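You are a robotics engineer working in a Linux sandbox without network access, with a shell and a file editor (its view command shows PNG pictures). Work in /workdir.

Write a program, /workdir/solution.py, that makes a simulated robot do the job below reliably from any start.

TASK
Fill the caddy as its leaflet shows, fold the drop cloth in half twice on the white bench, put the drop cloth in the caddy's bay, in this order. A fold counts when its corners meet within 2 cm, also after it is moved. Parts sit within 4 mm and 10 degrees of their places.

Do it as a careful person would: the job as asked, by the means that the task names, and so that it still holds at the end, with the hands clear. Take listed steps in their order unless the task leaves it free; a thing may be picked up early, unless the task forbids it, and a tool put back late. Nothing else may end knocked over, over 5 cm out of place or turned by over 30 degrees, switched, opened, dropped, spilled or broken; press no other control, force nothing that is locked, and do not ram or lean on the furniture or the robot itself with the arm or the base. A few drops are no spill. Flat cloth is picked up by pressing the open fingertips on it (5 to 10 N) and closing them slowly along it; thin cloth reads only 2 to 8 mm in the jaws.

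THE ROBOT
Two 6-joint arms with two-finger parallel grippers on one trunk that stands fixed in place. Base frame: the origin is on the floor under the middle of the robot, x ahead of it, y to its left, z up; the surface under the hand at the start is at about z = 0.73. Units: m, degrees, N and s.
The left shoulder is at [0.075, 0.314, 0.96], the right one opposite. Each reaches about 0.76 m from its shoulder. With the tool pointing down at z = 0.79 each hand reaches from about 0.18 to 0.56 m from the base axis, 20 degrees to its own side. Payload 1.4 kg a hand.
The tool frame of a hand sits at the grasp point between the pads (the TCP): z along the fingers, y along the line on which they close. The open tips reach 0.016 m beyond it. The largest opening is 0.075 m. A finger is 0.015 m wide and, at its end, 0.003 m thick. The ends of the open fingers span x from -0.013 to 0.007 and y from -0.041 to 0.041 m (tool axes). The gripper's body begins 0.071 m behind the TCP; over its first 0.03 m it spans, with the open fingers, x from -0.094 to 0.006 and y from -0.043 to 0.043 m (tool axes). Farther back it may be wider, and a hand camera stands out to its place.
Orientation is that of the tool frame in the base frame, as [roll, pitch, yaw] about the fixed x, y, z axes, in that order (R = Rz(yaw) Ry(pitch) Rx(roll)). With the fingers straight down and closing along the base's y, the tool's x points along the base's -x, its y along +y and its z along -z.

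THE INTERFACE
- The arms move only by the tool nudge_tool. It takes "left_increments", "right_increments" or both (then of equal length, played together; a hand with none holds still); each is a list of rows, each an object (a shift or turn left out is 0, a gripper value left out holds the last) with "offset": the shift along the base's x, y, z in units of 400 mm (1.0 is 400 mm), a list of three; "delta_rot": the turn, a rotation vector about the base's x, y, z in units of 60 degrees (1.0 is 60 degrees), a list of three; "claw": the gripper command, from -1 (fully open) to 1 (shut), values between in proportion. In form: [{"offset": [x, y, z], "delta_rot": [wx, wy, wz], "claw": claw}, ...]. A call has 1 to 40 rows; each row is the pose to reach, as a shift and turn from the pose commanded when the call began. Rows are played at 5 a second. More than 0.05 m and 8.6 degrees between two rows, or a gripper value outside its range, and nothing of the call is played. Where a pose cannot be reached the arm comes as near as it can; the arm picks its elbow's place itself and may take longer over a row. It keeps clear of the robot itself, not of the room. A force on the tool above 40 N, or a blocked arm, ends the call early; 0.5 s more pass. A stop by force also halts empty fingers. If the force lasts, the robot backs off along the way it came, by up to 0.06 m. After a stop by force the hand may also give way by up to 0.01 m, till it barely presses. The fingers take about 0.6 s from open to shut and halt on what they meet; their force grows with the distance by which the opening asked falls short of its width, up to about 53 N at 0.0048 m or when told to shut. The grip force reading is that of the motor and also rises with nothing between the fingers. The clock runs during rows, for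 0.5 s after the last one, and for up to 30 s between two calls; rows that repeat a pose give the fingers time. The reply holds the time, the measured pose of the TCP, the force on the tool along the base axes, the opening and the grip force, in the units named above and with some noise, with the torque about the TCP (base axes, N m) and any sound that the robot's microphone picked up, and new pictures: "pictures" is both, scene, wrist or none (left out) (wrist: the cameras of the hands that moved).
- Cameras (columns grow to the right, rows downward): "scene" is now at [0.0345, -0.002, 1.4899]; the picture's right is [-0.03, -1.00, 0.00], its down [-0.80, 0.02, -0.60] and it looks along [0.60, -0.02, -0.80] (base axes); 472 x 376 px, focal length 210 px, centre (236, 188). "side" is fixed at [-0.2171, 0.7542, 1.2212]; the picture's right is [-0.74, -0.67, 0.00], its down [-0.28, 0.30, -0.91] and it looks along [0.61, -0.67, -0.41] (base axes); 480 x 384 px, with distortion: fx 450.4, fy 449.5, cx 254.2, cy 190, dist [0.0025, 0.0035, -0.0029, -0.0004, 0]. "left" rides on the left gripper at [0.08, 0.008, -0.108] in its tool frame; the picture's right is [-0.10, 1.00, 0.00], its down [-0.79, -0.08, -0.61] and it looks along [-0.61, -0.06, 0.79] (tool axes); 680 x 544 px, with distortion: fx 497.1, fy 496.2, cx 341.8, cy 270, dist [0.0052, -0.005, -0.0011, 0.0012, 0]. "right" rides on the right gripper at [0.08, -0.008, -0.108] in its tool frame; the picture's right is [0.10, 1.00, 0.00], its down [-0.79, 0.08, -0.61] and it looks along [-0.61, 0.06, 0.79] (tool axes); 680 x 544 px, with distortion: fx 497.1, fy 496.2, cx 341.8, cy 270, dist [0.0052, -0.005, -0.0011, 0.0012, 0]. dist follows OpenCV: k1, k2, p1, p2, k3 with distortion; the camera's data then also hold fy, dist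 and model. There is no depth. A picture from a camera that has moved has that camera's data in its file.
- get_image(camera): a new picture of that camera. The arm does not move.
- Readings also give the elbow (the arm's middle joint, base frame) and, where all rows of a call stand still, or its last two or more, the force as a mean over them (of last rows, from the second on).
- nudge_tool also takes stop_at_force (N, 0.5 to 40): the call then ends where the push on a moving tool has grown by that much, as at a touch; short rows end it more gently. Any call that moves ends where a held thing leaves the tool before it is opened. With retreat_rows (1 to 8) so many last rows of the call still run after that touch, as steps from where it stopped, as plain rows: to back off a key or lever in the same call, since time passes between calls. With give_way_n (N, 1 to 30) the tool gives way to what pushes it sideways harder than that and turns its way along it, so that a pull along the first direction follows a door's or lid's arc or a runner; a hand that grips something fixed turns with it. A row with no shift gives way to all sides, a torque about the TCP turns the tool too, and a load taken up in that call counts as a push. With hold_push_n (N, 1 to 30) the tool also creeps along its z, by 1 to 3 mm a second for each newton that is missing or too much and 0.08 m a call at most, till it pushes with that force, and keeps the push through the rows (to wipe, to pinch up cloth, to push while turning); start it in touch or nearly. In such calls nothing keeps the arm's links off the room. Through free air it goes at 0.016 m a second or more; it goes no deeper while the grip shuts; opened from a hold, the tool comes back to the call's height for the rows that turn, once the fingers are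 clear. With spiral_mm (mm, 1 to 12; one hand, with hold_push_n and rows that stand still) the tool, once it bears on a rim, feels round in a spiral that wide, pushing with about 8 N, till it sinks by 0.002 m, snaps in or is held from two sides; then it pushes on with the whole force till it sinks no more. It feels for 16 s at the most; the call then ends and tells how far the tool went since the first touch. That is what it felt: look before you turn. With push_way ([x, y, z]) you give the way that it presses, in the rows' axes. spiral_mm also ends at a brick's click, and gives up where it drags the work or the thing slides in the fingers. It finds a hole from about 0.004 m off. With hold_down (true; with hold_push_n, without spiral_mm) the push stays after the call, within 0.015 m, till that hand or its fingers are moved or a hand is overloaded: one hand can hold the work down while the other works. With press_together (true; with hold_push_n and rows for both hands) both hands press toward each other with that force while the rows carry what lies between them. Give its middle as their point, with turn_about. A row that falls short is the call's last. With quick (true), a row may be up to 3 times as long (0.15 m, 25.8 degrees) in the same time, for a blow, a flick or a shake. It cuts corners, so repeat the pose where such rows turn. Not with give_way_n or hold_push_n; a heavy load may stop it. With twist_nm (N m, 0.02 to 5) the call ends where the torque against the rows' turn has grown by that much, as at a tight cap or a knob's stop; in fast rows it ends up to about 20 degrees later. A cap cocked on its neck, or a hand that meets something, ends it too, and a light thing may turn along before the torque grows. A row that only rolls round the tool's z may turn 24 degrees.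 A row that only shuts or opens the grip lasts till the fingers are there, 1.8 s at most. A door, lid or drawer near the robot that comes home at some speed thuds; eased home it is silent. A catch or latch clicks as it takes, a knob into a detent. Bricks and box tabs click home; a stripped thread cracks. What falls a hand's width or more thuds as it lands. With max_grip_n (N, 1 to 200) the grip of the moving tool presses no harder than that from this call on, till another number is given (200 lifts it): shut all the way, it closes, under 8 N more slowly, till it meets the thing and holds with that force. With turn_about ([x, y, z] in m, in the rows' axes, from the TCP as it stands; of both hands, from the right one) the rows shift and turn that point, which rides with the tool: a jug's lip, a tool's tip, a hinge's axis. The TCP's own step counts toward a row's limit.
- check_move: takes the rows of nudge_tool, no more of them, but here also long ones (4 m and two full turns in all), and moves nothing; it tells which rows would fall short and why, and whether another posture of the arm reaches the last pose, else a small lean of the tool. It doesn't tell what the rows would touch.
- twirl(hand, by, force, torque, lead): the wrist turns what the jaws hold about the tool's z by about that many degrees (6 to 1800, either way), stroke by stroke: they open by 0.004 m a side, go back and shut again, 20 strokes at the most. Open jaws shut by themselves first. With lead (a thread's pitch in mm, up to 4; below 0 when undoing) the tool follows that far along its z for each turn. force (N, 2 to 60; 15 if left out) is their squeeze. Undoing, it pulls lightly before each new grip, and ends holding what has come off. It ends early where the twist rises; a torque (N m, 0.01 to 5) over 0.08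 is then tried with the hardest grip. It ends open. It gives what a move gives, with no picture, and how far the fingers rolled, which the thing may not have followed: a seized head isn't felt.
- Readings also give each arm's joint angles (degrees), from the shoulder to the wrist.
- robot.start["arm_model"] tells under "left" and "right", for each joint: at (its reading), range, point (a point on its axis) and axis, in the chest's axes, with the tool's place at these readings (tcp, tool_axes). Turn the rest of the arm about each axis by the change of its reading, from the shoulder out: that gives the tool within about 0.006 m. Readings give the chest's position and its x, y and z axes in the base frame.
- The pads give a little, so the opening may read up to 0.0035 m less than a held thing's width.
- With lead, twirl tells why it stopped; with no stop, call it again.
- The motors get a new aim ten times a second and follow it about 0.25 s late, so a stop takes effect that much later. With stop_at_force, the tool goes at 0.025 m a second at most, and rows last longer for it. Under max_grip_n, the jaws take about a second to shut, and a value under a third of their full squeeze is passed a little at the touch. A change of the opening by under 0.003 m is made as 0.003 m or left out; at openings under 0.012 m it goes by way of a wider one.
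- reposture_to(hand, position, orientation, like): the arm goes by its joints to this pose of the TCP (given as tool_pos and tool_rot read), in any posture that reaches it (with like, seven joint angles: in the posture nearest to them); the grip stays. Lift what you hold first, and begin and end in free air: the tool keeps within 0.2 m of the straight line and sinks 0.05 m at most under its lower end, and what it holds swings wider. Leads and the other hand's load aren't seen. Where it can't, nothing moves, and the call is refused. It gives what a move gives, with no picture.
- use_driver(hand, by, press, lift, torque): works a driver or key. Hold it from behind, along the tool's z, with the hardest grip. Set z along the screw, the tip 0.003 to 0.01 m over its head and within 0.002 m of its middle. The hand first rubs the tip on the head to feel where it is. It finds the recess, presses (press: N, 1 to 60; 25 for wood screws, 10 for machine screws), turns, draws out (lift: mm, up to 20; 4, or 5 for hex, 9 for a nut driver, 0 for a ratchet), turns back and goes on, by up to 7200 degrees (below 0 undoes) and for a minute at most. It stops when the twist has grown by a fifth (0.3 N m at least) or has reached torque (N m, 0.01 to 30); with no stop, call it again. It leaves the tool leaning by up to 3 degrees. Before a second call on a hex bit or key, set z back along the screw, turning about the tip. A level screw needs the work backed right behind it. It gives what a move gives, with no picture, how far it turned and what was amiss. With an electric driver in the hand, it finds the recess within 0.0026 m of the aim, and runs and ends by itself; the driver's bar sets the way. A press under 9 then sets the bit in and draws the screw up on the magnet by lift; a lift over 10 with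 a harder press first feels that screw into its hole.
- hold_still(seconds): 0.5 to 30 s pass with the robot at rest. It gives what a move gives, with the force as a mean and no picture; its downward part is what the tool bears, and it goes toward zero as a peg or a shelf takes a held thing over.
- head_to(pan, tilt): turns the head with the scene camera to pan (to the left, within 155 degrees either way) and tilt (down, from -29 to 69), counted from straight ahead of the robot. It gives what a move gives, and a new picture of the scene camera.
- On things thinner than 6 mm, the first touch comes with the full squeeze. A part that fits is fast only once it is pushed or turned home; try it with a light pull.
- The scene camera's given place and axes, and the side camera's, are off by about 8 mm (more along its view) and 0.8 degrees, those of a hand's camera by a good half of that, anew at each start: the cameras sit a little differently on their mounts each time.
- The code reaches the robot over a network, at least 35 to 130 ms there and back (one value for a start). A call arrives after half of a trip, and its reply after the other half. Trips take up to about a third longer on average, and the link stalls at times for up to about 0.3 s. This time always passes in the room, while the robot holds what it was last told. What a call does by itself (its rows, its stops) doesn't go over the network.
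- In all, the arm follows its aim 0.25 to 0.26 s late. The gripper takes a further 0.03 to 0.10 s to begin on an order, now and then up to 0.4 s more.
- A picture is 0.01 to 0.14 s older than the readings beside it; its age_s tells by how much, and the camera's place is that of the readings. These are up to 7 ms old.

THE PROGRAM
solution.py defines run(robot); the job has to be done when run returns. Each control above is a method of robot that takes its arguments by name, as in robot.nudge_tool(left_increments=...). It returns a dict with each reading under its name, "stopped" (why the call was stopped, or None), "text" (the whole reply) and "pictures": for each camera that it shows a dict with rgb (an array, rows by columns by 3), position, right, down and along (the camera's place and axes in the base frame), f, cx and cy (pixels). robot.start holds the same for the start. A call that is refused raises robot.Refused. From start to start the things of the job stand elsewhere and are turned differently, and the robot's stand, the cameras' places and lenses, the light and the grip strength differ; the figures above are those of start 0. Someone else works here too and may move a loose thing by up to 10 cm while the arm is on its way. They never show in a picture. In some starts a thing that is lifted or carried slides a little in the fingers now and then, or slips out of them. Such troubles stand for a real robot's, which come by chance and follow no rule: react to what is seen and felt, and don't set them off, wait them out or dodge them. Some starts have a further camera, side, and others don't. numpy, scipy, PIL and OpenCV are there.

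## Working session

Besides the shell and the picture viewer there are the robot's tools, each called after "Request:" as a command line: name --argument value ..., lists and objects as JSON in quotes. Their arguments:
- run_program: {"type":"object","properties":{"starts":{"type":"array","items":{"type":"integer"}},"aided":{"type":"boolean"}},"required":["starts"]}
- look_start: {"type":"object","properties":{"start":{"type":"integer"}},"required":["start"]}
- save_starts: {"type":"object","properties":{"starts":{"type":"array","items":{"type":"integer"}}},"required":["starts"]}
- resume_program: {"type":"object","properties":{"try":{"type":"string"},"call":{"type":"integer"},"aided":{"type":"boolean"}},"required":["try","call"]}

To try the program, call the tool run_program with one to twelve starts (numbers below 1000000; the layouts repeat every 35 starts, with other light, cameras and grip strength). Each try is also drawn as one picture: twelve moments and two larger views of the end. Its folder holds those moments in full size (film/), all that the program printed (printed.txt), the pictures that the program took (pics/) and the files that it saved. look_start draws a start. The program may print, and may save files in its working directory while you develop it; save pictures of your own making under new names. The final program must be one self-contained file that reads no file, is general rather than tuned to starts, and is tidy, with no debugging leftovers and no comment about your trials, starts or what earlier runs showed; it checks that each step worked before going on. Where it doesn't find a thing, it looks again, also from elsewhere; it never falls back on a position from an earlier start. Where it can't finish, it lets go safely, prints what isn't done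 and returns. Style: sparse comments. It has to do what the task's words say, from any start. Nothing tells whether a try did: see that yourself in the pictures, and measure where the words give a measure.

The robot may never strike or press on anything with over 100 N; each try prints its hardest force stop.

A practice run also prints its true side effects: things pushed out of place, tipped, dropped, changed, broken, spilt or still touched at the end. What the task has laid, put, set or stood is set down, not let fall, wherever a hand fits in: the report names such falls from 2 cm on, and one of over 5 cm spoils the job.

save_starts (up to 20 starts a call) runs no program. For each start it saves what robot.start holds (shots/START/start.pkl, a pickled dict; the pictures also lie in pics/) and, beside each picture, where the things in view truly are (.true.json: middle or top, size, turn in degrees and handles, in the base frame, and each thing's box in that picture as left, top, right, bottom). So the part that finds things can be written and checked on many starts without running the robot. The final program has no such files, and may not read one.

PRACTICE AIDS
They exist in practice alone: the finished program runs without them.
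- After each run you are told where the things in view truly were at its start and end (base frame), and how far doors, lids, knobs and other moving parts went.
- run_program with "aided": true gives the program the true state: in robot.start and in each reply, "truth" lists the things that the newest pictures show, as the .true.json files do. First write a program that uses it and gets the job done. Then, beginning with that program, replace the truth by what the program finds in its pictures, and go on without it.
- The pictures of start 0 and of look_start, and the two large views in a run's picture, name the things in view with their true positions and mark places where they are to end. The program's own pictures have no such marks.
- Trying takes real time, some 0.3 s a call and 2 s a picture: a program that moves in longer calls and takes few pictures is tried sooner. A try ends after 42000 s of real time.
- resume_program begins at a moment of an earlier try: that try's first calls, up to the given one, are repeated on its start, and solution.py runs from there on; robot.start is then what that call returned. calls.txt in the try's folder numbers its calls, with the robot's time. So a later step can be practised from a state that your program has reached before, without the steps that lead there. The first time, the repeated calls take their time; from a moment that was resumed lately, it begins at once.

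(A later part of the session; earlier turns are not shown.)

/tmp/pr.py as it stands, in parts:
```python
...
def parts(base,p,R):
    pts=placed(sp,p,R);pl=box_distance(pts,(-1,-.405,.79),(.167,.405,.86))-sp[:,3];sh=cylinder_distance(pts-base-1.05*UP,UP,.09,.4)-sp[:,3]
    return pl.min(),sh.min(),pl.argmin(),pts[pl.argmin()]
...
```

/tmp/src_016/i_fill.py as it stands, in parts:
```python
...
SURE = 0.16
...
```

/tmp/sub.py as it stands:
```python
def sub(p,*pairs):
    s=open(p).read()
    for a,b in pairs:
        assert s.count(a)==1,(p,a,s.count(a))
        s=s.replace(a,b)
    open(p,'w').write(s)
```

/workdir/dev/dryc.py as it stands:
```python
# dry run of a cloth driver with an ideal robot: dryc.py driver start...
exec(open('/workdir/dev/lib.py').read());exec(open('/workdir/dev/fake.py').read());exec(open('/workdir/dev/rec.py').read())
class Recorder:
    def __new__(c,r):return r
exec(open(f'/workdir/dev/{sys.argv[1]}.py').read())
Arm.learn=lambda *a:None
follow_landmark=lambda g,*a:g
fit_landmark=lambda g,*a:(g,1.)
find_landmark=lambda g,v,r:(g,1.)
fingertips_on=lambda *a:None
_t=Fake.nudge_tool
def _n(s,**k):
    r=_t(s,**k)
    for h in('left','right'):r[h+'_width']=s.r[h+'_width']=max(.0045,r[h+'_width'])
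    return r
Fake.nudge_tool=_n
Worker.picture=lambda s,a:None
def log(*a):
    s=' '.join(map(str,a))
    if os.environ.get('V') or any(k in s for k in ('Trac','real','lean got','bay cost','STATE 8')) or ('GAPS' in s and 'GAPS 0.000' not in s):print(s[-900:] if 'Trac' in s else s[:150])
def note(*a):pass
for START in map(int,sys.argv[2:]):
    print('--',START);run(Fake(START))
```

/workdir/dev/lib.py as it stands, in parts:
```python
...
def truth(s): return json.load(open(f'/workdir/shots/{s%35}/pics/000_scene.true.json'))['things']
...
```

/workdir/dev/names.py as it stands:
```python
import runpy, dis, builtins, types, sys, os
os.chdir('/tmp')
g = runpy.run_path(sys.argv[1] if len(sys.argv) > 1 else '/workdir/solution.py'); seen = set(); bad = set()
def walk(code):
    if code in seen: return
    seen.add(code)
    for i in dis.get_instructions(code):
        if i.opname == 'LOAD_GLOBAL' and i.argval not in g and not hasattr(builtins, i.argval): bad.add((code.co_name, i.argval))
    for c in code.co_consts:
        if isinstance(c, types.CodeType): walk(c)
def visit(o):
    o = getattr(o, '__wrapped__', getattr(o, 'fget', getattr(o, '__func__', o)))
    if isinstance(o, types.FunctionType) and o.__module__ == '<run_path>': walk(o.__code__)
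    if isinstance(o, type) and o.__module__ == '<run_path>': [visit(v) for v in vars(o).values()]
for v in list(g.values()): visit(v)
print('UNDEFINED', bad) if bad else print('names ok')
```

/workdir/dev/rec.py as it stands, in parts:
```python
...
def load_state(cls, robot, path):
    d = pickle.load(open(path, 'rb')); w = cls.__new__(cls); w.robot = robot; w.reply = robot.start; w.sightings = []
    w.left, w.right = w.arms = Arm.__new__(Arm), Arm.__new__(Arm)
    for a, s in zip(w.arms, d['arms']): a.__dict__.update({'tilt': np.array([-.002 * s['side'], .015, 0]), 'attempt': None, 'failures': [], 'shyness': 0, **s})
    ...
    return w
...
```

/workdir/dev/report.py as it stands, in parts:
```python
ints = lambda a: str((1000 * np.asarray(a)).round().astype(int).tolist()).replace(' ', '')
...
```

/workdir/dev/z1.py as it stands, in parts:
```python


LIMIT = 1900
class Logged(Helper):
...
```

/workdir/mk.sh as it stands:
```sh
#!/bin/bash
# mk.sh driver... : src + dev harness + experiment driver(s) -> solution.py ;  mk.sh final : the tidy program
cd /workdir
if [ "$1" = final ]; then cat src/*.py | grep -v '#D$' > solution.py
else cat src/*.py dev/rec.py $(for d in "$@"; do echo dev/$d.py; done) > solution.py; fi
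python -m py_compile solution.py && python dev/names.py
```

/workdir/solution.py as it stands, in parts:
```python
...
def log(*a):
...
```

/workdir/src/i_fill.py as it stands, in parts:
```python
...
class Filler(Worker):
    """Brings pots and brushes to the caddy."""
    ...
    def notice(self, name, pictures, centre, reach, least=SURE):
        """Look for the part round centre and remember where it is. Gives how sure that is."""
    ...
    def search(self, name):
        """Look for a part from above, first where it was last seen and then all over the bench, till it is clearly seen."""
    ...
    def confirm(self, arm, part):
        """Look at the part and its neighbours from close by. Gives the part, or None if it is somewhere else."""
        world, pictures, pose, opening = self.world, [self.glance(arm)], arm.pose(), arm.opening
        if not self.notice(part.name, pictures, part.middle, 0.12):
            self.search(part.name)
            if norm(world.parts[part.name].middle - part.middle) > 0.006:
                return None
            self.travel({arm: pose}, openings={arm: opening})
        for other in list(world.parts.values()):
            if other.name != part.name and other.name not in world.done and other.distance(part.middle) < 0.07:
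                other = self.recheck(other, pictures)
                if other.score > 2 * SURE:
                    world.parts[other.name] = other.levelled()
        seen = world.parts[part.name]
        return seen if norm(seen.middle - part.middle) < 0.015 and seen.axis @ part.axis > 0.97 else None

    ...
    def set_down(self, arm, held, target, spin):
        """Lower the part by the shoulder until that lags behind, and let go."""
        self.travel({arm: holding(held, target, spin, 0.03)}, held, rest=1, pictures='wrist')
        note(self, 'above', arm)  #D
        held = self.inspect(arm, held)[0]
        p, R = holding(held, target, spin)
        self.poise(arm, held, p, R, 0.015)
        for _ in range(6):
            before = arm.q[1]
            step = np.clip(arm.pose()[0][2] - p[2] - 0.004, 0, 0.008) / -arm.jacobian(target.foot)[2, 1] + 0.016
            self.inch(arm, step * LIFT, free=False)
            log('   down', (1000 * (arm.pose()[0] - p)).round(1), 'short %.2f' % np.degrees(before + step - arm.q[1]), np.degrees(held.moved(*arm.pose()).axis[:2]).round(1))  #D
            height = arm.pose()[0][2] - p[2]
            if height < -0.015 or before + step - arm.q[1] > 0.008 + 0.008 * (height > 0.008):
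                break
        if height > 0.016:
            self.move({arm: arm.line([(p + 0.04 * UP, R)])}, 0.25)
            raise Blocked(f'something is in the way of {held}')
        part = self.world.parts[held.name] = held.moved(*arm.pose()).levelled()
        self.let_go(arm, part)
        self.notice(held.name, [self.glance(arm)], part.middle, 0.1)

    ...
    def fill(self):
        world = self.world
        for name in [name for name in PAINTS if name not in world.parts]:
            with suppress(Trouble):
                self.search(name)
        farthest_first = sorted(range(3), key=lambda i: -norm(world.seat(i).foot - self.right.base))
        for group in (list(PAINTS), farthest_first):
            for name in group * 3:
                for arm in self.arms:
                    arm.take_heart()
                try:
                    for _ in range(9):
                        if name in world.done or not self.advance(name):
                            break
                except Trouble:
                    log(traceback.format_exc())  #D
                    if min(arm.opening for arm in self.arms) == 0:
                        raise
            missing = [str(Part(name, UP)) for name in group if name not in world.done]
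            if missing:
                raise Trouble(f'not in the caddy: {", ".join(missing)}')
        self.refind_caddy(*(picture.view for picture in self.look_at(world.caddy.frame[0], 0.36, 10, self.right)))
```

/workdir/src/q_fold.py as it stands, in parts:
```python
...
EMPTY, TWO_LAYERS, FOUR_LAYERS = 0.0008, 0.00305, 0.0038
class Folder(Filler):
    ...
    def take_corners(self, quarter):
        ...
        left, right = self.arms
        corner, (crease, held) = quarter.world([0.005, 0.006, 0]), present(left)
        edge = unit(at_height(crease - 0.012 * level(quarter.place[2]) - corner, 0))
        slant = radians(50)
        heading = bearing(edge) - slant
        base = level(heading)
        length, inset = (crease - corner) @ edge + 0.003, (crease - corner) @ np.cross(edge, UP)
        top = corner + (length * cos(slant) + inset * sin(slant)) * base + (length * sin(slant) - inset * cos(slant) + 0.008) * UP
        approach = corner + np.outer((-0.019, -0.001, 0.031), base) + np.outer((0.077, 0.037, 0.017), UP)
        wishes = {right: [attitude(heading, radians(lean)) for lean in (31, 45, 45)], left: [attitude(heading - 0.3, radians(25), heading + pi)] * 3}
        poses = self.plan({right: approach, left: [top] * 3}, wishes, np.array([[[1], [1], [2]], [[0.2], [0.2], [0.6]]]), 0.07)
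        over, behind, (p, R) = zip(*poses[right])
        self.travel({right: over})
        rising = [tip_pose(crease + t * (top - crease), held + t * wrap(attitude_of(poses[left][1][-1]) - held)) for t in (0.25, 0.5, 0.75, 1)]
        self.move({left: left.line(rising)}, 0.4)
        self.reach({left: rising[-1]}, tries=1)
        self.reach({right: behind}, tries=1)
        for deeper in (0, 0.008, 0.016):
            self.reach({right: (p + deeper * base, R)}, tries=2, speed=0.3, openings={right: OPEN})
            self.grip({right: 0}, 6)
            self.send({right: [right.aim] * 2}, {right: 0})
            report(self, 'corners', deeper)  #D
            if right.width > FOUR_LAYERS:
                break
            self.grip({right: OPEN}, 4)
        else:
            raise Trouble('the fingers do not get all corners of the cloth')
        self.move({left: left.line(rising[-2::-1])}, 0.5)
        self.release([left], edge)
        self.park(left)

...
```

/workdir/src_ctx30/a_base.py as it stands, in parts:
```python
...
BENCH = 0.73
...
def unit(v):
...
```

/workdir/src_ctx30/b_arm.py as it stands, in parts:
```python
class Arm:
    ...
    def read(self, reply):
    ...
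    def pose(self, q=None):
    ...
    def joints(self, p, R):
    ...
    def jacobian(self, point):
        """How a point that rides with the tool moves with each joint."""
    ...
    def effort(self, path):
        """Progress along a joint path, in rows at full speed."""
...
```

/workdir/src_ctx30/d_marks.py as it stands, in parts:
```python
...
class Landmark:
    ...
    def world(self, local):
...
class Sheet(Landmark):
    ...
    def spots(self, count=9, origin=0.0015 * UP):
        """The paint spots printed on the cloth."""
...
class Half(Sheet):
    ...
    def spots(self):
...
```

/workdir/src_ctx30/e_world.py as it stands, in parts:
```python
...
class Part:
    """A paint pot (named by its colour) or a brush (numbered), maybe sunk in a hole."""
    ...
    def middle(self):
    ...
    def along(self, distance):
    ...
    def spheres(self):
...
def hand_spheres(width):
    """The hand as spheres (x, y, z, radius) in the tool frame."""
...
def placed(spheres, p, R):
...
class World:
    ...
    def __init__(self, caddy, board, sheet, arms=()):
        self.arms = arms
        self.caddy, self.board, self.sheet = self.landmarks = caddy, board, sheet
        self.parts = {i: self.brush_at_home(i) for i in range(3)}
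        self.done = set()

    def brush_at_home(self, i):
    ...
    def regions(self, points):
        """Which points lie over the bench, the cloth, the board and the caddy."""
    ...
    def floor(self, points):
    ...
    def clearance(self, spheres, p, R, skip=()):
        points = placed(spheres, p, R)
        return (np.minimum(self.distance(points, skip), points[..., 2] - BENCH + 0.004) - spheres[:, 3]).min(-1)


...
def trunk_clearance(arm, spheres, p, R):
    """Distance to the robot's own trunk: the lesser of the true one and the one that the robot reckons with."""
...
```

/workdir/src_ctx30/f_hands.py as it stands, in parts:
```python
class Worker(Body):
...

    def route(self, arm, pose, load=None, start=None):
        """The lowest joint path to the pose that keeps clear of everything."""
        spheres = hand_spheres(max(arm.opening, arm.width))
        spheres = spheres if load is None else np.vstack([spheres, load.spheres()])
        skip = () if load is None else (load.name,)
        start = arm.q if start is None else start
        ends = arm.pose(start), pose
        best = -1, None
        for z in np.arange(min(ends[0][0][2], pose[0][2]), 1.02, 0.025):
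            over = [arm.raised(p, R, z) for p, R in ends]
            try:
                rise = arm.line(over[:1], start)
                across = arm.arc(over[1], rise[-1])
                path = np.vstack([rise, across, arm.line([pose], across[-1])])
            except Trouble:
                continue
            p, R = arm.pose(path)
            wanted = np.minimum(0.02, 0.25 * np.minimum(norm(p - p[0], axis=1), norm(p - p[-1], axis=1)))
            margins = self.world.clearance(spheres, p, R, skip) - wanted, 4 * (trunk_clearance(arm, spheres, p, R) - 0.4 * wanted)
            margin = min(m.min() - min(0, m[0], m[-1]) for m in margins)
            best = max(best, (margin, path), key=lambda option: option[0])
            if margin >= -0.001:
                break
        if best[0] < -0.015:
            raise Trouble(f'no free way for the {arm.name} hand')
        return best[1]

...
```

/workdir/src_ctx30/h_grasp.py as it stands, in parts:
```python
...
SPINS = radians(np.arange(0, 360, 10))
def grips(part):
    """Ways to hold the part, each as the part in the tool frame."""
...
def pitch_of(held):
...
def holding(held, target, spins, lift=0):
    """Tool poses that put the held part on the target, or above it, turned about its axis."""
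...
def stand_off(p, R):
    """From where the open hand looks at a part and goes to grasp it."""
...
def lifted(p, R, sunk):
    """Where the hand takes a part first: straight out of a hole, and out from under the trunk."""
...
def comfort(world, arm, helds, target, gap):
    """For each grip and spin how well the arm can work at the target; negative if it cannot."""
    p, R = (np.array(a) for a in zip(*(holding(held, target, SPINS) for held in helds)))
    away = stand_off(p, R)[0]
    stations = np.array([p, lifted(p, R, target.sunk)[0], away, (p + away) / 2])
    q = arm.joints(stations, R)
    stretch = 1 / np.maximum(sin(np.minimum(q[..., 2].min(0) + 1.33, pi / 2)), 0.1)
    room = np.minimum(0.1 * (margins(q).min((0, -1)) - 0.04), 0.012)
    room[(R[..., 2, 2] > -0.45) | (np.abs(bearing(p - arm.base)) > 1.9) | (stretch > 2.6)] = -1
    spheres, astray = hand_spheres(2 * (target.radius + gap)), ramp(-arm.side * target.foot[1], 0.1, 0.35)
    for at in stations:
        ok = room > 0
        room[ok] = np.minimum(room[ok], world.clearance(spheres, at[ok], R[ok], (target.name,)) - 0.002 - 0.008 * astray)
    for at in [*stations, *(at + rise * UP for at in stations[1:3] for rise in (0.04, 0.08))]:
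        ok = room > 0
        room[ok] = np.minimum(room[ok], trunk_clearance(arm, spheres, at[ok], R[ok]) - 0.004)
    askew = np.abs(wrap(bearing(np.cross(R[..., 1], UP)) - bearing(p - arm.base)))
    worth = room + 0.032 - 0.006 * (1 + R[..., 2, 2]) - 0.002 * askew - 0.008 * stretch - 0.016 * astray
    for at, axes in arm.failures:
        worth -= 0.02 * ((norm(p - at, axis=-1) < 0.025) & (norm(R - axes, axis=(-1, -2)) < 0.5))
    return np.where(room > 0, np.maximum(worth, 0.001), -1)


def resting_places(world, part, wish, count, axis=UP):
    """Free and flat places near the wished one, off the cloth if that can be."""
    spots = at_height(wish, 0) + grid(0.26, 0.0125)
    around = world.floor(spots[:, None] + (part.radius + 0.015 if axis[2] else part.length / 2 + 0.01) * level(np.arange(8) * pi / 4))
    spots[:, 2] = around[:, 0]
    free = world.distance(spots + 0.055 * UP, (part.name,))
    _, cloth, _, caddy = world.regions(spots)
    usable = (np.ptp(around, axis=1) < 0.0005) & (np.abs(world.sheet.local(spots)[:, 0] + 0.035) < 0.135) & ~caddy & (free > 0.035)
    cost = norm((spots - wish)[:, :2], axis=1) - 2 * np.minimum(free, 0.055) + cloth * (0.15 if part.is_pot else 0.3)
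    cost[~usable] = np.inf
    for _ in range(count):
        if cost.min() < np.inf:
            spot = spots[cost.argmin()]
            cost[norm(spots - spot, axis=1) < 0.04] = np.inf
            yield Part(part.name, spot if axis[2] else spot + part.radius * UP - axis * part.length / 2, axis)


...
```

View /tmp/s.png

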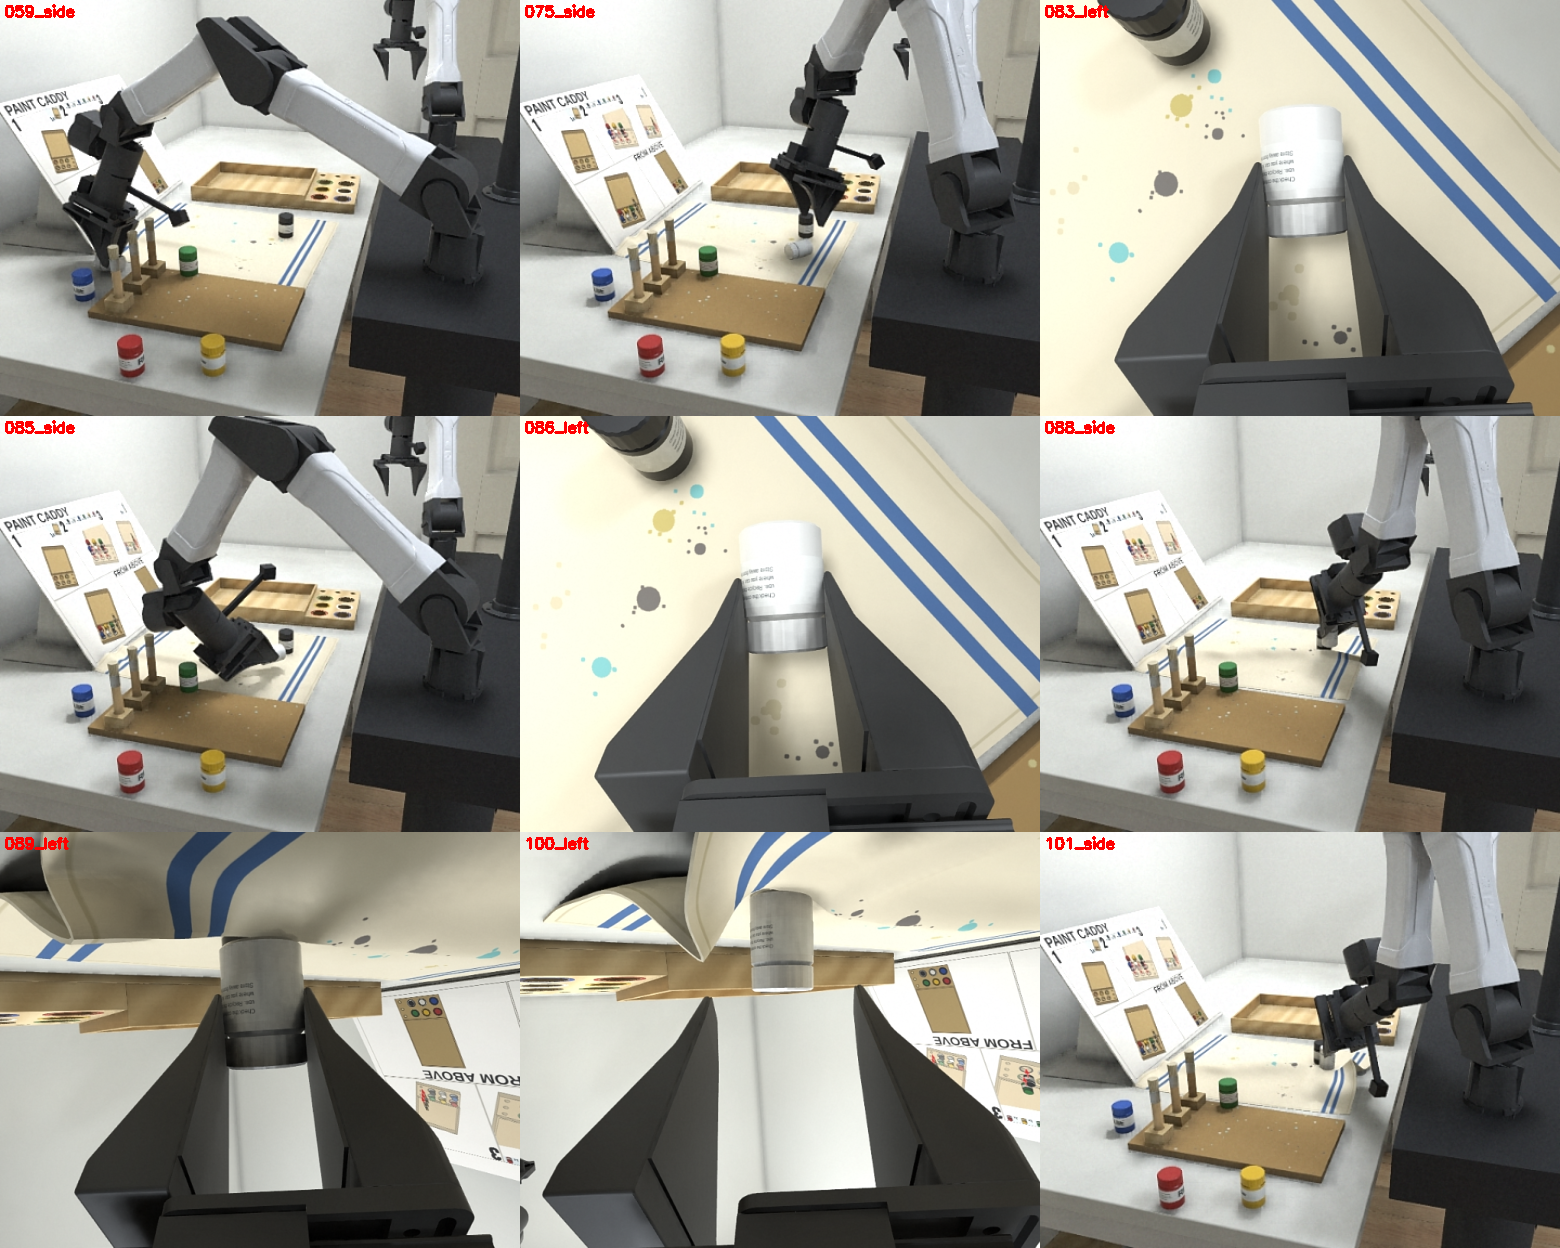

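```bash
cd /workdir; cat > /tmp/e.py <<'E'
exec(open('/tmp/sub.py').read())
sub('/workdir/src/h_grasp.py',
("    spots[:, 2] = around[:, 0]\n","    spots[:, 2] = np.nan_to_num(around[:, 0], nan=BENCH)\n"),
("""    askew = np.abs(""","""    if world.regions(target.middle)[1]:
        heights = placed(spheres, p, R)[..., 2] - spheres[:, 3] + 0.12 * np.minimum(spheres[:, 2], 0)
        room = np.minimum(room, heights.min(-1) - BENCH + 0.008 * target.upright)
    askew = np.abs("""))
sub('/workdir/src/e_world.py',
("""            wanted = np.minimum(0.02, 0.25 * np.minimum(norm(p - p[0], axis=1), norm(p - p[-1], axis=1)))
            margins = self.world.clearance(spheres, p, R, skip) - wanted, 4 * (trunk_clearance(arm, spheres, p, R) - 0.4 * wanted)
""","""            gone, away = arm.effort(path), np.minimum(norm(p - p[0], axis=1), norm(p - p[-1], axis=1))
            margins = (self.world.clearance(spheres, p, R, skip) - np.minimum(0.024, 0.01 * np.minimum(gone, gone[-1] - gone)),
                       4 * (trunk_clearance(arm, spheres, p, R) - np.minimum(0.008, 0.1 * away)))
""")) if 'def route' in open('/workdir/src/e_world.py').read() else sub('/workdir/src/f_hands.py',
("""            wanted = np.minimum(0.02, 0.25 * np.minimum(norm(p - p[0], axis=1), norm(p - p[-1], axis=1)))
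            margins = self.world.clearance(spheres, p, R, skip) - wanted, 4 * (trunk_clearance(arm, spheres, p, R) - 0.4 * wanted)
""","""            gone, away = arm.effort(path), np.minimum(norm(p - p[0], axis=1), norm(p - p[-1], axis=1))
            margins = (self.world.clearance(spheres, p, R, skip) - np.minimum(0.024, 0.01 * np.minimum(gone, gone[-1] - gone)),
                       4 * (trunk_clearance(arm, spheres, p, R) - np.minimum(0.008, 0.1 * away)))
"""))
sub('/workdir/src/i_fill.py',
("""            before = arm.q[1]
            step = np.clip(arm.pose()[0][2] - p[2] - 0.004, 0, 0.008) / -arm.jacobian(target.foot)[2, 1] + 0.016
""","""            before, was = arm.q[1], arm.pose()[0][2] - p[2]
            step = np.clip(was - 0.004, 0, 0.008) / -arm.jacobian(target.foot)[2, 1] + 0.016
"""),
("if height < -0.015 or before + step","if height < -0.015 or was - 0.0015 < height < 0.004 or before + step"))
E
python /tmp/e.py; cat > /tmp/a.py <<'E'
exec(open("/tmp/head.py").read())
class R: start=None
w=load_state(Filler,R,'/workdir/states/s2.pkl'); W=w.world; arm=w.left
for i in range(3): W.parts[i]=W.brush_at_home(i)
for mid in ([.6414,.3382,.7469],[.6403,.3405,.748],[.646,.3396,.7422],[.6422,.3403,.7469]):
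    a=unit(np.array([1,.1,0])); part=W.parts['red']=Part('red',np.array(mid)-.022*a,a)
    helds=grips(part); c=comfort(W,arm,helds,part,.006).max(1)
    print(mid,[(round(np.degrees(pitch_of(h))),round(x,3)) for h,x in zip(helds,c) if x>0])
    p,R=(np.array(a) for a in zip(*(holding(held,part,SPINS) for held in helds)))
    away=stand_off(p,R)[0]; st=np.array([p,lifted(p,R,0)[0],away,(p+away)/2]); q=arm.joints(st,R)
    stretch=1/np.maximum(sin(np.minimum(q[...,2].min(0)+1.33,pi/2)),.1); mg=margins(q).min((0,-1)); sp=hand_spheres(.042)
    ok=(mg>0)&(R[...,2,2]<-.45)
    for i,j in zip(*np.nonzero(ok)):
        cl=[W.clearance(sp,s[i,j],R[i,j],('red',)) for s in st]
        if min(cl)>-.002: print('  ',round(np.degrees(pitch_of(helds[i]))),i%3,j,'mg %.2f stretch %.2f'%(mg[i,j],stretch[i,j]),np.round(cl,4))
E
OMP_NUM_THREADS=1 python /tmp/a.py
```

```text
[0.6414, 0.3382, 0.7469] []
   120 1 23 mg 0.56 stretch 1.69 [-0.0015  0.0175  0.0063  0.0063]
   120 1 24 mg 0.59 stretch 1.63 [0.0011 0.0124 0.0008 0.003 ]
   120 1 25 mg 0.61 stretch 1.59 [-0.0007  0.0111  0.011   0.003 ]
   120 2 24 mg 0.41 stretch 2.16 [-0.0012  0.0019  0.0095  0.0138]
[0.6403, 0.3405, 0.748] []
   120 1 23 mg 0.56 stretch 1.68 [-0.0004  0.019   0.0065  0.0072]
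   120 1 24 mg 0.59 stretch 1.62 [0.0022 0.0148 0.0002 0.004 ]
   120 1 25 mg 0.61 stretch 1.58 [0.0017 0.0128 0.0086 0.0028]
   120 1 26 mg 0.62 stretch 1.57 [-0.001   0.0165  0.005   0.002 ]
   120 1 27 mg 0.61 stretch 1.59 [-0.0012  0.0199  0.0008  0.0057]
   120 2 24 mg 0.41 stretch 2.13 [-0.0001  0.0038  0.0099  0.014 ]
[0.646, 0.3396, 0.7422] []
[0.6422, 0.3403, 0.7469] []
   120 1 23 mg 0.54 stretch 1.74 [-0.0015  0.0171  0.0064  0.0075]
   120 1 24 mg 0.57 stretch 1.66 [0.0011 0.0128 0.0019 0.0048]
   120 1 25 mg 0.59 stretch 1.62 [0.0007 0.0107 0.0097 0.0035]
   120 2 24 mg 0.39 stretch 2.26 [-0.0012  0.0019  0.0109  0.0154]
```

```bash
cd /workdir; grep -n "^SURE" src/*.py; grep -n "def route" src/*.py; cat > /tmp/e.py <<'E'
exec(open('/tmp/sub.py').read())
sub('/workdir/src/q_fold.py',
("np.outer((-0.019, -0.001, 0.031), base)","np.outer((-0.022, -0.005, 0.026), base)"),
("for deeper in (0, 0.008, 0.016):","for deeper in (0, 0.007, 0.014):"),
("if right.width > FOUR_LAYERS:","if right.width > FOUR_LAYERS - 0.03 * deeper:"))
sub('/workdir/src/e_world.py',
("        self.done = set()\n","        self.done, self.leeway = set(), 0\n"),
("BENCH + 0.004) - spheres[:, 3]).min(-1)","BENCH + 0.004) - spheres[:, 3]).min(-1) + self.leeway"))
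sub('/workdir/src/i_fill.py',
("if not self.notice(part.name, pictures, part.middle, 0.12):\n            self.search(part.name)\n            if","if not self.notice(part.name, pictures, part.middle, 0.12, 1.4 * SURE):\n            self.search(part.name)\n            if"),
("""            for name in group * 3:
""","""            for world.leeway, name in product((0, 0.001, 0.002, 0.004), group):
"""),
("""            missing = [""","""            world.leeway = 0
            missing = ["""))
E
python /tmp/e.py; sed -i 's/            for world.leeway, name in product((0, 0.001, 0.002, 0.004), group):/            for leeway, name in product((0, 0.001, 0.002, 0.004), group):\n                world.leeway = leeway/' src/i_fill.py; sed -n '/def fill/,$p' src/i_fill.py; cat dev/dry3.py | head -60
```

```text
src/g_parts.py:5:SURE = 0.16
src/f_hands.py:24:    def route(self, arm, pose, load=None, start=None):
    def fill(self):
        world = self.world
        for name in [name for name in PAINTS if name not in world.parts]:
            with suppress(Trouble):
                self.search(name)
        farthest_first = sorted(range(3), key=lambda i: -norm(world.seat(i).foot - self.right.base))
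        for group in (list(PAINTS), farthest_first):
            for leeway, name in product((0, 0.001, 0.002, 0.004), group):
                world.leeway = leeway
                for arm in self.arms:
                    arm.take_heart()
                try:
                    for _ in range(9):
                        if name in world.done or not self.advance(name):
                            break
                except Trouble:
                    log(traceback.format_exc())  #D
                    if min(arm.opening for arm in self.arms) == 0:
                        raise
            world.leeway = 0
            missing = [str(Part(name, UP)) for name in group if name not in world.done]
            if missing:
                raise Trouble(f'not in the caddy: {", ".join(missing)}')
        self.refind_caddy(*(picture.view for picture in self.look_at(world.caddy.frame[0], 0.36, 10, self.right)))
# dry run of a fill driver with an ideal robot and blind vision: dry3.py driver start...
exec(open('/workdir/dev/lib.py').read());exec(open('/workdir/dev/fake.py').read());exec(open('/workdir/dev/rec.py').read());exec(open(f'/workdir/dev/{sys.argv[1]}.py').read())
Arm.learn=lambda *a:None
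def log(*a):
    if os.environ.get('V') or str(a[0])[:4] in ('MOVE','TRY','Trac','real','NOPL','TROU'):print(*a)
def note(*a):pass
Fake.floor=lambda *a:0
def pic(self,arm):
    v=copy(V0);v.arm=arm;v.q=arm.q;v.play=np.zeros(6);v.width=arm.width;v.place();return v
V0=saved(3)[1][0];Worker.picture=pic
def find_seat(h,v,W):return W.seat(h.name)
def find_held(held,p,t):return copy(held),1
Filler.notice=lambda *a:True
def recheck(self,part,pics):
    part=copy(part);part.score=.3;return part
Filler.recheck=recheck;Filler.clear_of_others=lambda s,p,q:p
Filler.glance=lambda self,arm:type('T',(),{'view':self.picture(arm)})
adv=Filler.advance;cur=[0]
def advance(self,n):
    cur[0]=n
    for a in self.arms:a.lag[:]=[0,1e-5]
    return adv(self,n)
Filler.advance=advance;g=Fake.nudge_tool
def nudge(self,**k):
    r=g(self,**k)
    for h in ('left','right'):
        if r[h+'_width']<.004:r[h+'_width']=.028 if cur[0] in PAINTS else .013
    return r
Fake.nudge_tool=nudge
for START in map(int,sys.argv[2:]):
    print('--',START);run(Fake(START))
```

```bash
cd /workdir; export OMP_NUM_THREADS=1; ./mk.sh report z1; (timeout 500 python dev/dry3.py y9 0 1 2 3 4 5 6 7 8 9 > /tmp/a.txt 2>&1 &  timeout 500 python dev/dry3.py y9 10 11 12 13 14 15 16 17 18 19 > /tmp/b.txt 2>&1; wait); cat /tmp/a.txt /tmp/b.txt | grep -v "^TRY" | awk '/^--/ {printf "\n%s:", $2; next} /^MOVE/ {printf " %s%s%s/%s", substr($2,1,3), substr($3,1,1), $5, substr($7,4,2); if ($3=="left") {gsub(/[\[\]]/,""); printf "(%.2f,%.2f)", $8,$9}; next} {printf " <%s>", $0}' | cut -c1-700
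```

```text
names ok
 <Traceback (most recent call last):> <  File "/workdir/dev/dry3.py", line 10, in <module>> <    V0=saved(3)[1][0];Worker.picture=pic> <       ~~~~~^^^> <  File "<string>", line 54, in saved> <FileNotFoundError: [Errno 2] No such file or directory: '/workdir/v/sv3.pkl'> <Traceback (most recent call last):> <  File "/workdir/dev/dry3.py", line 10, in <module>> <    V0=saved(3)[1][0];Worker.picture=pic> <       ~~~~~^^^> <  File "<string>", line 54, in saved> <FileNotFoundError: [Errno 2] No such file or directory: '/workdir/v/sv3.pkl'>
```

```bash
cd /workdir; export OMP_NUM_THREADS=1; grep -n "V0" dev/dryc.py | head -3; sed -i "s/^V0=saved(3)\[1\]\[0\];/V0=type('V',(),{});/; s/    v=copy(V0);v.arm=arm;v.q=arm.q;v.play=np.zeros(6);v.width=arm.width;v.place();return v/    p,R=arm.pose();return type('V',(),dict(p=p+R@arm.eye[0],arm=arm))/" dev/dry3.py; cat > dev/df.sh <<'E'
#!/bin/bash
cd /workdir; export OMP_NUM_THREADS=1
(timeout 550 python dev/dry3.py y9 ${A:-0 1 2 3 4 5 6 7 8 9} > /tmp/a.txt 2>&1 &  timeout 550 python dev/dry3.py y9 ${B:-10 11 12 13 14 15 16 17 18 19} > /tmp/b.txt 2>&1; wait); cat /tmp/a.txt /tmp/b.txt | grep -v "^TRY" | awk '/^--/ {printf "\n%s:", $2; next} /^MOVE/ {printf " %s%s%s/%s", substr($2,1,3), substr($3,1,1), $5, substr($7,4,2); if ($3=="left") {gsub(/[\[\]]/,""); printf "(%.2f,%.2f)", $8,$9}; next} {printf " <%s>", $0}' | sed 's/(0.33,0.00)//g; s/(0\./(./g; s/,0\./,./g; s/,-0\./,-./g' | cut -c1-600
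E
chmod +x dev/df.sh; dev/df.sh
```

```text
0: redl53/21(.33,-.10) redr30/29 yell25/25(.33,-.10) yelr25/31 grel55/25(.33,-.10) grer25/31 blul25/21(.33,-.10) blur30/27 whil30/24(.33,-.10) whir25/32 blal25/26(.33,-.10) blar25/32 2l30/29(.33,-.09) 2r25/35 1l30/28(.33,-.09) 1r40/34 0l30/27(.33,-.09) 0r30/33 <real 20 sim 488>
1: redl25/23 redr25/29 yell105/10(.31,.07) <NOPLAN yellow> grer35/27 blul25/20 blur25/26 <NOPLAN white> blal25/25 blar25/31 <NOPLAN yellow> whil-50/17(.28,.21) whir40/25 <NOPLAN yellow> <NOPLAN yellow> <Traceback (most recent call last):> <  File "<string>", line 7, in run> <  File "/workdir/src/i_fill.py", line 351, in fill> <    raise Trouble(f'not in the caddy: {", ".join(missing)}')> <Trouble: not in the caddy: the yellow pot> <> <real 17 sim 293>
2: <NOPLAN red> yell25/26 yelr25/32 grel45/24 grer25/32 blul25/26 blur25/32 whil30/26 whir25/32 blal30/26 blar25/32 redl120/15(.31,.06) <NOPLAN red> <NOPLAN red> <NOPLAN red> <Traceback (most recent call last):> <  File "<string>", line 7, in run> <  File "/workdir/src/i_fill.py", line 351, in fill> <    raise Trouble(f'not in the caddy: {", ".join(missing)}')> <Trouble: not in the caddy: the red pot> <> <real 28 sim 294>
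3: redl25/25 redr30/31 yell45/21 yelr30/31 grel30/25 grer30/31 blur45/24 whil25/24 whir35/30 blal25/24 blar35/30 2r50/21 1l30/23(.37,.19) 1r45/27 0l30/24(.37,.19) 0r45/28 <real 18 sim 413>
4: redl15/24 redr25/30 yell25/25 yelr25/31 grel25/25 grer25/31 blul-35/21 blur25/31 whil45/24 whir25/32 blar-45/09 blar20/31 0l30/26(.29,-.15) 0r25/33 1l30/23(.29,-.15) 1r25/29 2l30/22(.29,-.15) 2r25/28 <real 40 sim 487>
5: redl25/23(.33,-.06) redr45/29 yell25/25(.33,-.06) yelr30/30 grel120/16(.31,-.08) <NOPLAN green> blul25/20(.37,-.06) blur35/24 whil25/25(.37,-.06) whir25/30 blal25/26(.37,-.06) blar25/30 <NOPLAN green> <NOPLAN green> <NOPLAN green> <Traceback (most recent call last):> <  File "<string>", line 7, in run> <  File "/workdir/src/i_fill.py", line 351, in fill> <    raise Trouble(f'not in the caddy: {", ".join(missing)}')> <Trouble: not in the caddy: the green pot> <> <real 16 sim 298>
6: redl25/23 redr45/29 yell25/25 yelr25/31 grel50/25 grer25/31 blul25/22 blur45/28 whil30/25 whir25/32 blar50/29 0l25/26(.33,.15) 0r30/32 1l25/26(.33,.15) 1r30/31 2l30/26(.33,.15) 2r30/31 <real 21 sim 449>
7: redl25/25(.33,-.12) redr25/31 yell30/25(.33,-.12) yelr20/31 grel30/25(.33,-.12) grer25/31 blul30/23(.33,-.12) blur20/29 whil35/23(.33,-.12) whir25/30 blar35/25 0l30/28(.33,-.11) 0r25/34 1l30/25(.33,-.11) 1r40/31 2l30/24(.33,-.11) 2r25/30 <real 29 sim 463>
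8: redl25/25 redr25/31 yell25/26 yelr25/32 grel105/10(.31,.07) <NOPLAN green> blul25/24 blur25/30 whil30/25 whir25/31 <Traceback (most recent call last):> <  File "<string>", line 7, in run> <  File "/workdir/src/i_fill.py", line 342, in fill> <    if name in world.done or not self.advance(name):> <                                 ~~~~~~~~~~~~^^^^^^> <  File "/workdir/dev/dry3.py", line 22, in advance> <    return adv(self,n)> <  File "/workdir/src/i_fill.py", line 304, in advance> <    move, held = plan_move(world, world.parts[name]), None> <                                  ~~~~~~~~~~~^^^^^^
9: redl25/25 redr25/31 yell35/26 yelr25/32 grel25/26 grer25/32 blur40/27 whil30/25 whir20/32 blal25/26 blar20/32 0l30/22(.33,.20) 0r35/28 1l30/23(.33,.20) 1r35/28 2l30/23(.33,.20) 2r35/28 <real 22 sim 449>
10: redl25/24 redr25/30 yell25/25 yelr20/31 grer50/26 blul25/22 blur15/28 whil120/15(.31,.06) <NOPLAN white> blal-120/14(.38,.20) <NOPLAN black> <NOPLAN white> <NOPLAN black> <NOPLAN white> <NOPLAN black> <NOPLAN white> <NOPLAN black> <Traceback (most recent call last):> <  File "<string>", line 7, in run> <  File "/workdir/src/i_fill.py", line 351, in fill> <    raise Trouble(f'not in the caddy: {", ".join(missing)}')> <Trouble: not in the caddy: the white pot, the black pot> <> <real 31 sim 262>
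11: redl25/25 redr20/31 yell53/20 yelr20/32 grel25/26 grer25/32 blul25/24 blur25/30 whil-15/22 whir25/31 blal30/25 blar25/31 0l30/27(.33,-.14) 0r25/33 1l30/27(.33,-.14) 1r35/33 2l30/27(.33,-.14) 2r35/34 <real 35 sim 477>
12: redl25/25 redr25/31 yell25/26 yelr25/32 grer40/27 blul30/25 blur20/31 whil25/25 whir20/31 blal20/25 blar25/31 0l30/26(.33,-.15) 0r25/34 1l30/26(.33,-.15) 1r40/32 2l30/26(.33,-.15) 2r40/32 <real 28 sim 444>
13: redl25/25(.33,-.04) redr25/30 yell25/25(.33,-.04) yelr25/31 grel30/25(.33,-.04) grer25/31 blul30/22(.33,-.04) blur25/28 whil25/26(.33,-.04) whir25/32 blal25/26(.33,-.04) blar25/31 2l25/29(.33,-.04) 2r25/35 1l25/27(.33,-.04) 1r35/34 0l25/27(.33,-.04) 0r35/33 <real 16 sim 495>
14: redr40/28 yell25/26(.34,.00) yelr25/32 grel53/18(.34,.00) grer25/32 blul25/26(.34,.00) blur25/32 whil25/26(.34,.00) whir25/32 blal35/26(.34,.00) blar25/32 0l30/22(.37,.16) 0r25/27 1l30/24(.37,.16) 1r25/26 2l30/24(.37,.16) 2r25/26 <real 26 sim 438>
15: redl113/12(.31,.06) <NOPLAN red> yell25/26 yelr25/32 grel25/26 grer25/32 blul30/26 blur25/32 whil25/26 whir25/32 blal25/26 blar25/32 <NOPLAN red> <NOPLAN red> <NOPLAN red> <Traceback (most recent call last):> <  File "<string>", line 7, in run> <  File "/workdir/src/i_fill.py", line 351, in fill> <    raise Trouble(f'not in the caddy: {", ".join(missing)}')> <Trouble: not in the caddy: the red pot> <> <real 17 sim 299>
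16: redl30/25 redr45/31 yell25/25 yelr40/31 grel25/25 grer40/31 blul40/21 blur45/27 whil25/21 whir40/27 blar40/26 2r50/21 1l40/24(.33,-.19) 1r40/32 0l40/24(.33,-.19) 0r40/34 <real 23 sim 417>
17: redl25/24(.33,-.10) redr25/30 yell25/25(.33,-.10) yelr25/31 grel35/20(.33,-.10) grer25/31 blul53/21(.33,-.10) blur25/29 whil25/26(.33,-.10) whir25/32 blar30/29 0l35/28(.33,-.09) 0r20/34 1l30/27(.33,-.09) 1r20/33 2l35/27(.33,-.09) 2r20/33 <real 21 sim 468>
18: redr50/26 yell53/22 yelr30/30 grel25/25 grer25/31 blul35/21 blur45/27 whil25/25 whir30/31 blal30/26 blar25/32 2l35/27(.33,-.14) 2r25/35 1l35/27(.33,-.14) 1r40/34 0l35/27(.33,-.14) 0r20/34 <real 16 sim 433>
19: redl-20/21 redr35/27 yell25/24 yelr35/30 grel25/25 grer25/31 blul25/20 blur40/26 whir50/23 blal-113/15(.31,.06) <NOPLAN black> <NOPLAN black> <NOPLAN black> <NOPLAN black> <Traceback (most recent call last):> <  File "<string>", line 7, in run> <  File "/workdir/src/i_fill.py", line 351, in fill> <    raise Trouble(f'not in the caddy: {", ".join(missing)}')> <Trouble: not in the caddy: the black pot> <> <real 31 sim 270>
```

```bash
cd /workdir; cat > /tmp/e.py <<'E'
exec(open('/tmp/sub.py').read())
sub('/workdir/src/h_grasp.py',
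("""    if world.regions(target.middle)[1]:
        heights = placed(spheres, p, R)[..., 2] - spheres[:, 3] + 0.12 * np.minimum(spheres[:, 2], 0)
        room = np.minimum(room, heights.min(-1) - BENCH + 0.008 * target.upright)
""","""    if world.regions(target.middle)[1] and not target.upright:
        heights = placed(spheres, p, R)[..., 2] - spheres[:, 3] + 0.12 * np.minimum(spheres[:, 2], 0)
        room = np.minimum(room, heights.min(-1) - target.middle[2] + target.radius + world.leeway)
"""))
sub('/workdir/dev/dry3.py',
("Filler.notice=lambda *a:True\n","""def notice(s,n,*a):
    p=s.world.parts[n]
    if not p.sunk: p.foot[2]+=np.nan_to_num(s.world.floor(p.middle),nan=.73)+(p.length/2 if p.upright else p.radius)-p.middle[2]
    return True
Filler.notice=notice
"""))
E
python /tmp/e.py; A="1 2 5 4" B="10 15 19 8" dev/df.sh
```

```text
1: redl25/23 redr25/29 yell105/09(.31,.07) yell60/17(.38,.21) yelr40/25 grer35/27 blul25/20 blur25/26 <NOPLAN white> whil-50/13(.28,.21) whir35/26 blal25/25 blar25/31 0l40/24(.33,-.19) 0r20/33 1l40/24(.33,-.19) 1r35/33 2l40/24(.33,-.19) 2r35/33 <real 41 sim 491>
2: <NOPLAN red> yell25/26 yelr25/32 grel45/24 grer25/32 blul25/26 blur25/32 whil30/26 whir25/32 blal30/26 blar25/32 redl120/16(.31,.06) redl53/22 redr25/33 0l35/27(.33,-.14) 0r25/33 1l35/27(.33,-.14) 1r35/34 2l35/27(.33,-.14) 2r35/34 <real 44 sim 496>
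5: redl25/23(.33,-.06) redr45/29 yell25/25(.33,-.06) yelr30/31 grel120/16(.31,-.08) grel45/22(.33,-.06) grer25/31 blul25/20(.33,-.06) blur40/26 whil25/25(.33,-.06) whir30/31 blal25/26(.33,-.06) blar25/32 2l25/29(.33,-.05) 2r25/35 1l25/27(.33,-.05) 1r35/33 0l30/27(.33,-.05) 0r35/33 <real 26 sim 490>
4: redl15/24 redr25/30 yell25/25 yelr25/31 grel25/25 grer25/31 blul-35/21 blur25/31 whil45/24 whir25/32 blar-45/08 blar20/31 0l30/26(.29,-.15) 0r25/33 1l30/23(.29,-.15) 1r25/29 2l30/22(.29,-.15) 2r25/28 <real 44 sim 486>
10: redl25/24 redr25/30 yell25/25 yelr20/31 grer50/26 blul25/22 blur15/28 whil120/15(.31,.06) whil53/21 whir25/31 blal-120/14(.38,.20) blal45/20 blar25/30 0l25/19(.33,.23) 0r40/25 1l25/20(.33,.23) 1r40/26 2r60/19 2r25/31 <real 59 sim 515>
15: redl113/15(.31,.06) redl53/20 redr25/32 yell25/26 yelr25/32 grel25/26 grer25/32 blul30/26 blur25/32 whil25/26 whir25/32 blal25/26 blar25/32 2l30/24(.33,-.14) 2r25/30 1l30/21(.33,-.14) 1r20/27 0l30/22(.33,-.14) 0r35/28 <real 33 sim 501>
19: redl-20/21 redr35/27 yell25/24 yelr35/30 grel25/25 grer25/31 blul25/20 blur40/26 whir50/23 blal-113/15(.31,.06) blal53/21 blar25/32 2l35/26(.33,-.15) 2r25/35 1l35/26(.33,-.15) 1r20/33 0l35/26(.33,-.15) 0r20/32 <real 50 sim 476>
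8: <Traceback (most recent call last):> <  File "<string>", line 7, in run> <  File "/workdir/src/i_fill.py", line 333, in fill> <    self.search(name)> <    ~~~~~~~~~~~^^^^^^> <  File "/workdir/src/i_fill.py", line 61, in search> <    score = self.notice(name, self.look_at(spot, 0.32, 0), spot, 0.2, SURE / 2)> <  File "/workdir/dev/dry3.py", line 14, in notice> <    p=s.world.parts[n]> <      ~~~~~~~~~~~~~^^^> <KeyError: 'black'> <> <real 0 sim 3>
```

```bash
cd /workdir; cat > /tmp/e.py <<'E'
exec(open('/tmp/sub.py').read())
sub('/workdir/src/h_grasp.py',
("""    if world.regions(target.middle)[1] and not target.upright:
        heights = placed(spheres, p, R)[..., 2] - spheres[:, 3] + 0.12 * np.minimum(spheres[:, 2], 0)
        room = np.minimum(room, heights.min(-1) - target.middle[2] + target.radius + world.leeway)
""","""    if not target.upright:
        # Low over the cloth, the hand would drag it along.
        ok = room > 0
        points = placed(spheres, p[ok], R[ok])
        heights = points[..., 2] - spheres[:, 3] + 0.12 * np.minimum(spheres[:, 2], 0) - target.middle[2] + target.radius
        room[ok] = np.minimum(room[ok], np.where(world.regions(points)[1], heights, 1).min(-1) + world.leeway)
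"""))
E
python /tmp/e.py; A="0 5 4" B="11 14 17 18" dev/df.sh; HIDE="GAPS 0.00[0-3]\|STATE\|SITE\|set \|carried\|led\|FORCED\|sidle" A="18 1 2 5 7 8" B="3 16 9 10 12 19" dev/dc.sh x21 2>&1 | tail -40
```

```text
0: redl53/21(.33,-.10) redr35/30 yell25/25(.33,-.10) yelr25/31 grel55/25(.33,-.10) grer25/31 blul25/21(.33,-.10) blur30/27 whil30/24(.33,-.10) whir25/32 blal25/26(.33,-.10) blar25/32 2l30/29(.33,-.09) 2r25/35 1l30/28(.33,-.09) 1r40/34 0l30/27(.33,-.09) 0r30/33 <real 33 sim 487>
5: redl25/23(.33,-.06) redr45/29 yell25/25(.33,-.06) yelr30/31 grel120/15(.31,-.08) grel53/22(.33,-.06) grer25/31 blul25/20(.33,-.06) blur40/26 whil25/25(.33,-.06) whir30/31 blal25/26(.33,-.06) blar25/32 2l25/29(.33,-.05) 2r25/35 1l25/27(.33,-.05) 1r35/33 0l30/27(.33,-.05) 0r35/33 <real 28 sim 490>
4: redl15/24 redr25/30 yell25/25 yelr25/31 grel25/25 grer25/31 blul-35/21 blur25/31 whil53/24 whir25/32 blar-45/08 blar20/31 0l30/26(.29,-.15) 0r25/33 1l30/23(.29,-.15) 1r25/29 2l30/22(.29,-.15) 2r25/28 <real 52 sim 486>
11: redl25/25 redr20/31 yell53/20 yelr20/32 grel25/26 grer25/32 blul25/24 blur25/30 whil-15/22 whir25/31 blal30/25 blar25/31 0l30/27(.33,-.14) 0r25/33 1l30/27(.33,-.14) 1r35/33 2l30/27(.33,-.14) 2r35/34 <real 48 sim 476>
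14: redr40/28 yell25/26(.34,.00) yelr25/32 grel53/20(.34,.00) grer25/32 blul25/26(.34,.00) blur25/32 whil25/26(.34,.00) whir25/32 blal35/26(.34,.00) blar25/32 0l30/22(.37,.16) 0r25/28 1l30/24(.37,.16) 1r35/30 2l30/24(.37,.16) 2r35/30 <real 31 sim 435>
17: redl25/24(.33,-.10) redr25/30 yell25/25(.33,-.10) yelr25/31 grel35/20(.33,-.10) grer25/31 blul53/21(.33,-.10) blur25/30 whil25/26(.33,-.10) whir25/32 blar30/29 0l35/28(.33,-.09) 0r20/34 1l30/27(.33,-.09) 1r20/33 2l35/27(.33,-.09) 2r20/33 <real 25 sim 467>
18: redr50/26 yell53/23 yelr30/30 grel25/25 grer25/31 blul35/21 blur50/27 whil25/25 whir30/31 blal30/26 blar25/32 2l35/27(.33,-.14) 2r25/35 1l35/27(.33,-.14) 1r40/34 0l35/27(.33,-.14) 0r20/34 <real 22 sim 433>

-- 18; 0.007 ((8), (11)) 7/16 41/22 32/18 25/33; cost 0.66;real 10 sim 186;
-- 1; cost 0.74;real 9 sim 180;
-- 2; cost 0.85;real 8 sim 183;
-- 5; 0.013 ((8), (11)) 8/15 46/32 36/10 31/23; cost 0.50;real 11 sim 182;
-- 7; cost 0.53;real 8 sim 179;
-- 8; cost 0.54;real 8 sim 181;
-- 3; cost 0.50;real 11 sim 190;
-- 16; cost 0.47;real 7 sim 179;
-- 9; cost 0.51;real 9 sim 181;
-- 10; cost 0.55;real 10 sim 191;
-- 12; cost 0.45;real 8 sim 181;
-- 19; 0.012 ((8), (11)) 10/15 44/33 33/15 30/27; cost 0.54;real 10 sim 180;
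```

```bash
cd /workdir; cat >> dev/z1.py <<'E'
_note = note
def note(w, tag, *arms):
    _note(w, tag, *arms)
    t = w.robot.truth.get('drop cloth')
    if not t or tag == 'closed': return
    c = np.array(t['own_corners'])
    if hasattr(w, 'was') and np.abs(c - w.was).max() > .0025: log('   CLOTH', tag, ints(c - w.was))
    w.was = c
E
./mk.sh report z1; grep -n "open(" solution.py | cut -c1-140; rm -f runs/04[012]_start*/calls.pkl; free -m | head -2
```

```text
names ok
2471:    if _LOG is None: _LOG = open('log.txt', 'w') if START >= 0 else __import__('sys').stdout
2476:        s.f = open('calls.pkl', 'wb'); s._dump('start', {}, robot.start); s.truth = {}; s._truth(robot.start)
2496:    pickle.dump(state_of(w), open(f'{name}.pkl', 'wb')); log('state', name, 'after call', w.robot.n)
2498:    d = pickle.load(open(path, 'rb')); w = cls.__new__(cls); w.robot = robot; w.reply = robot.start; w.sightings = []
               total        used        free      shared  buff/cache   available
Mem:            3984         386        3421          13         413        3597
```

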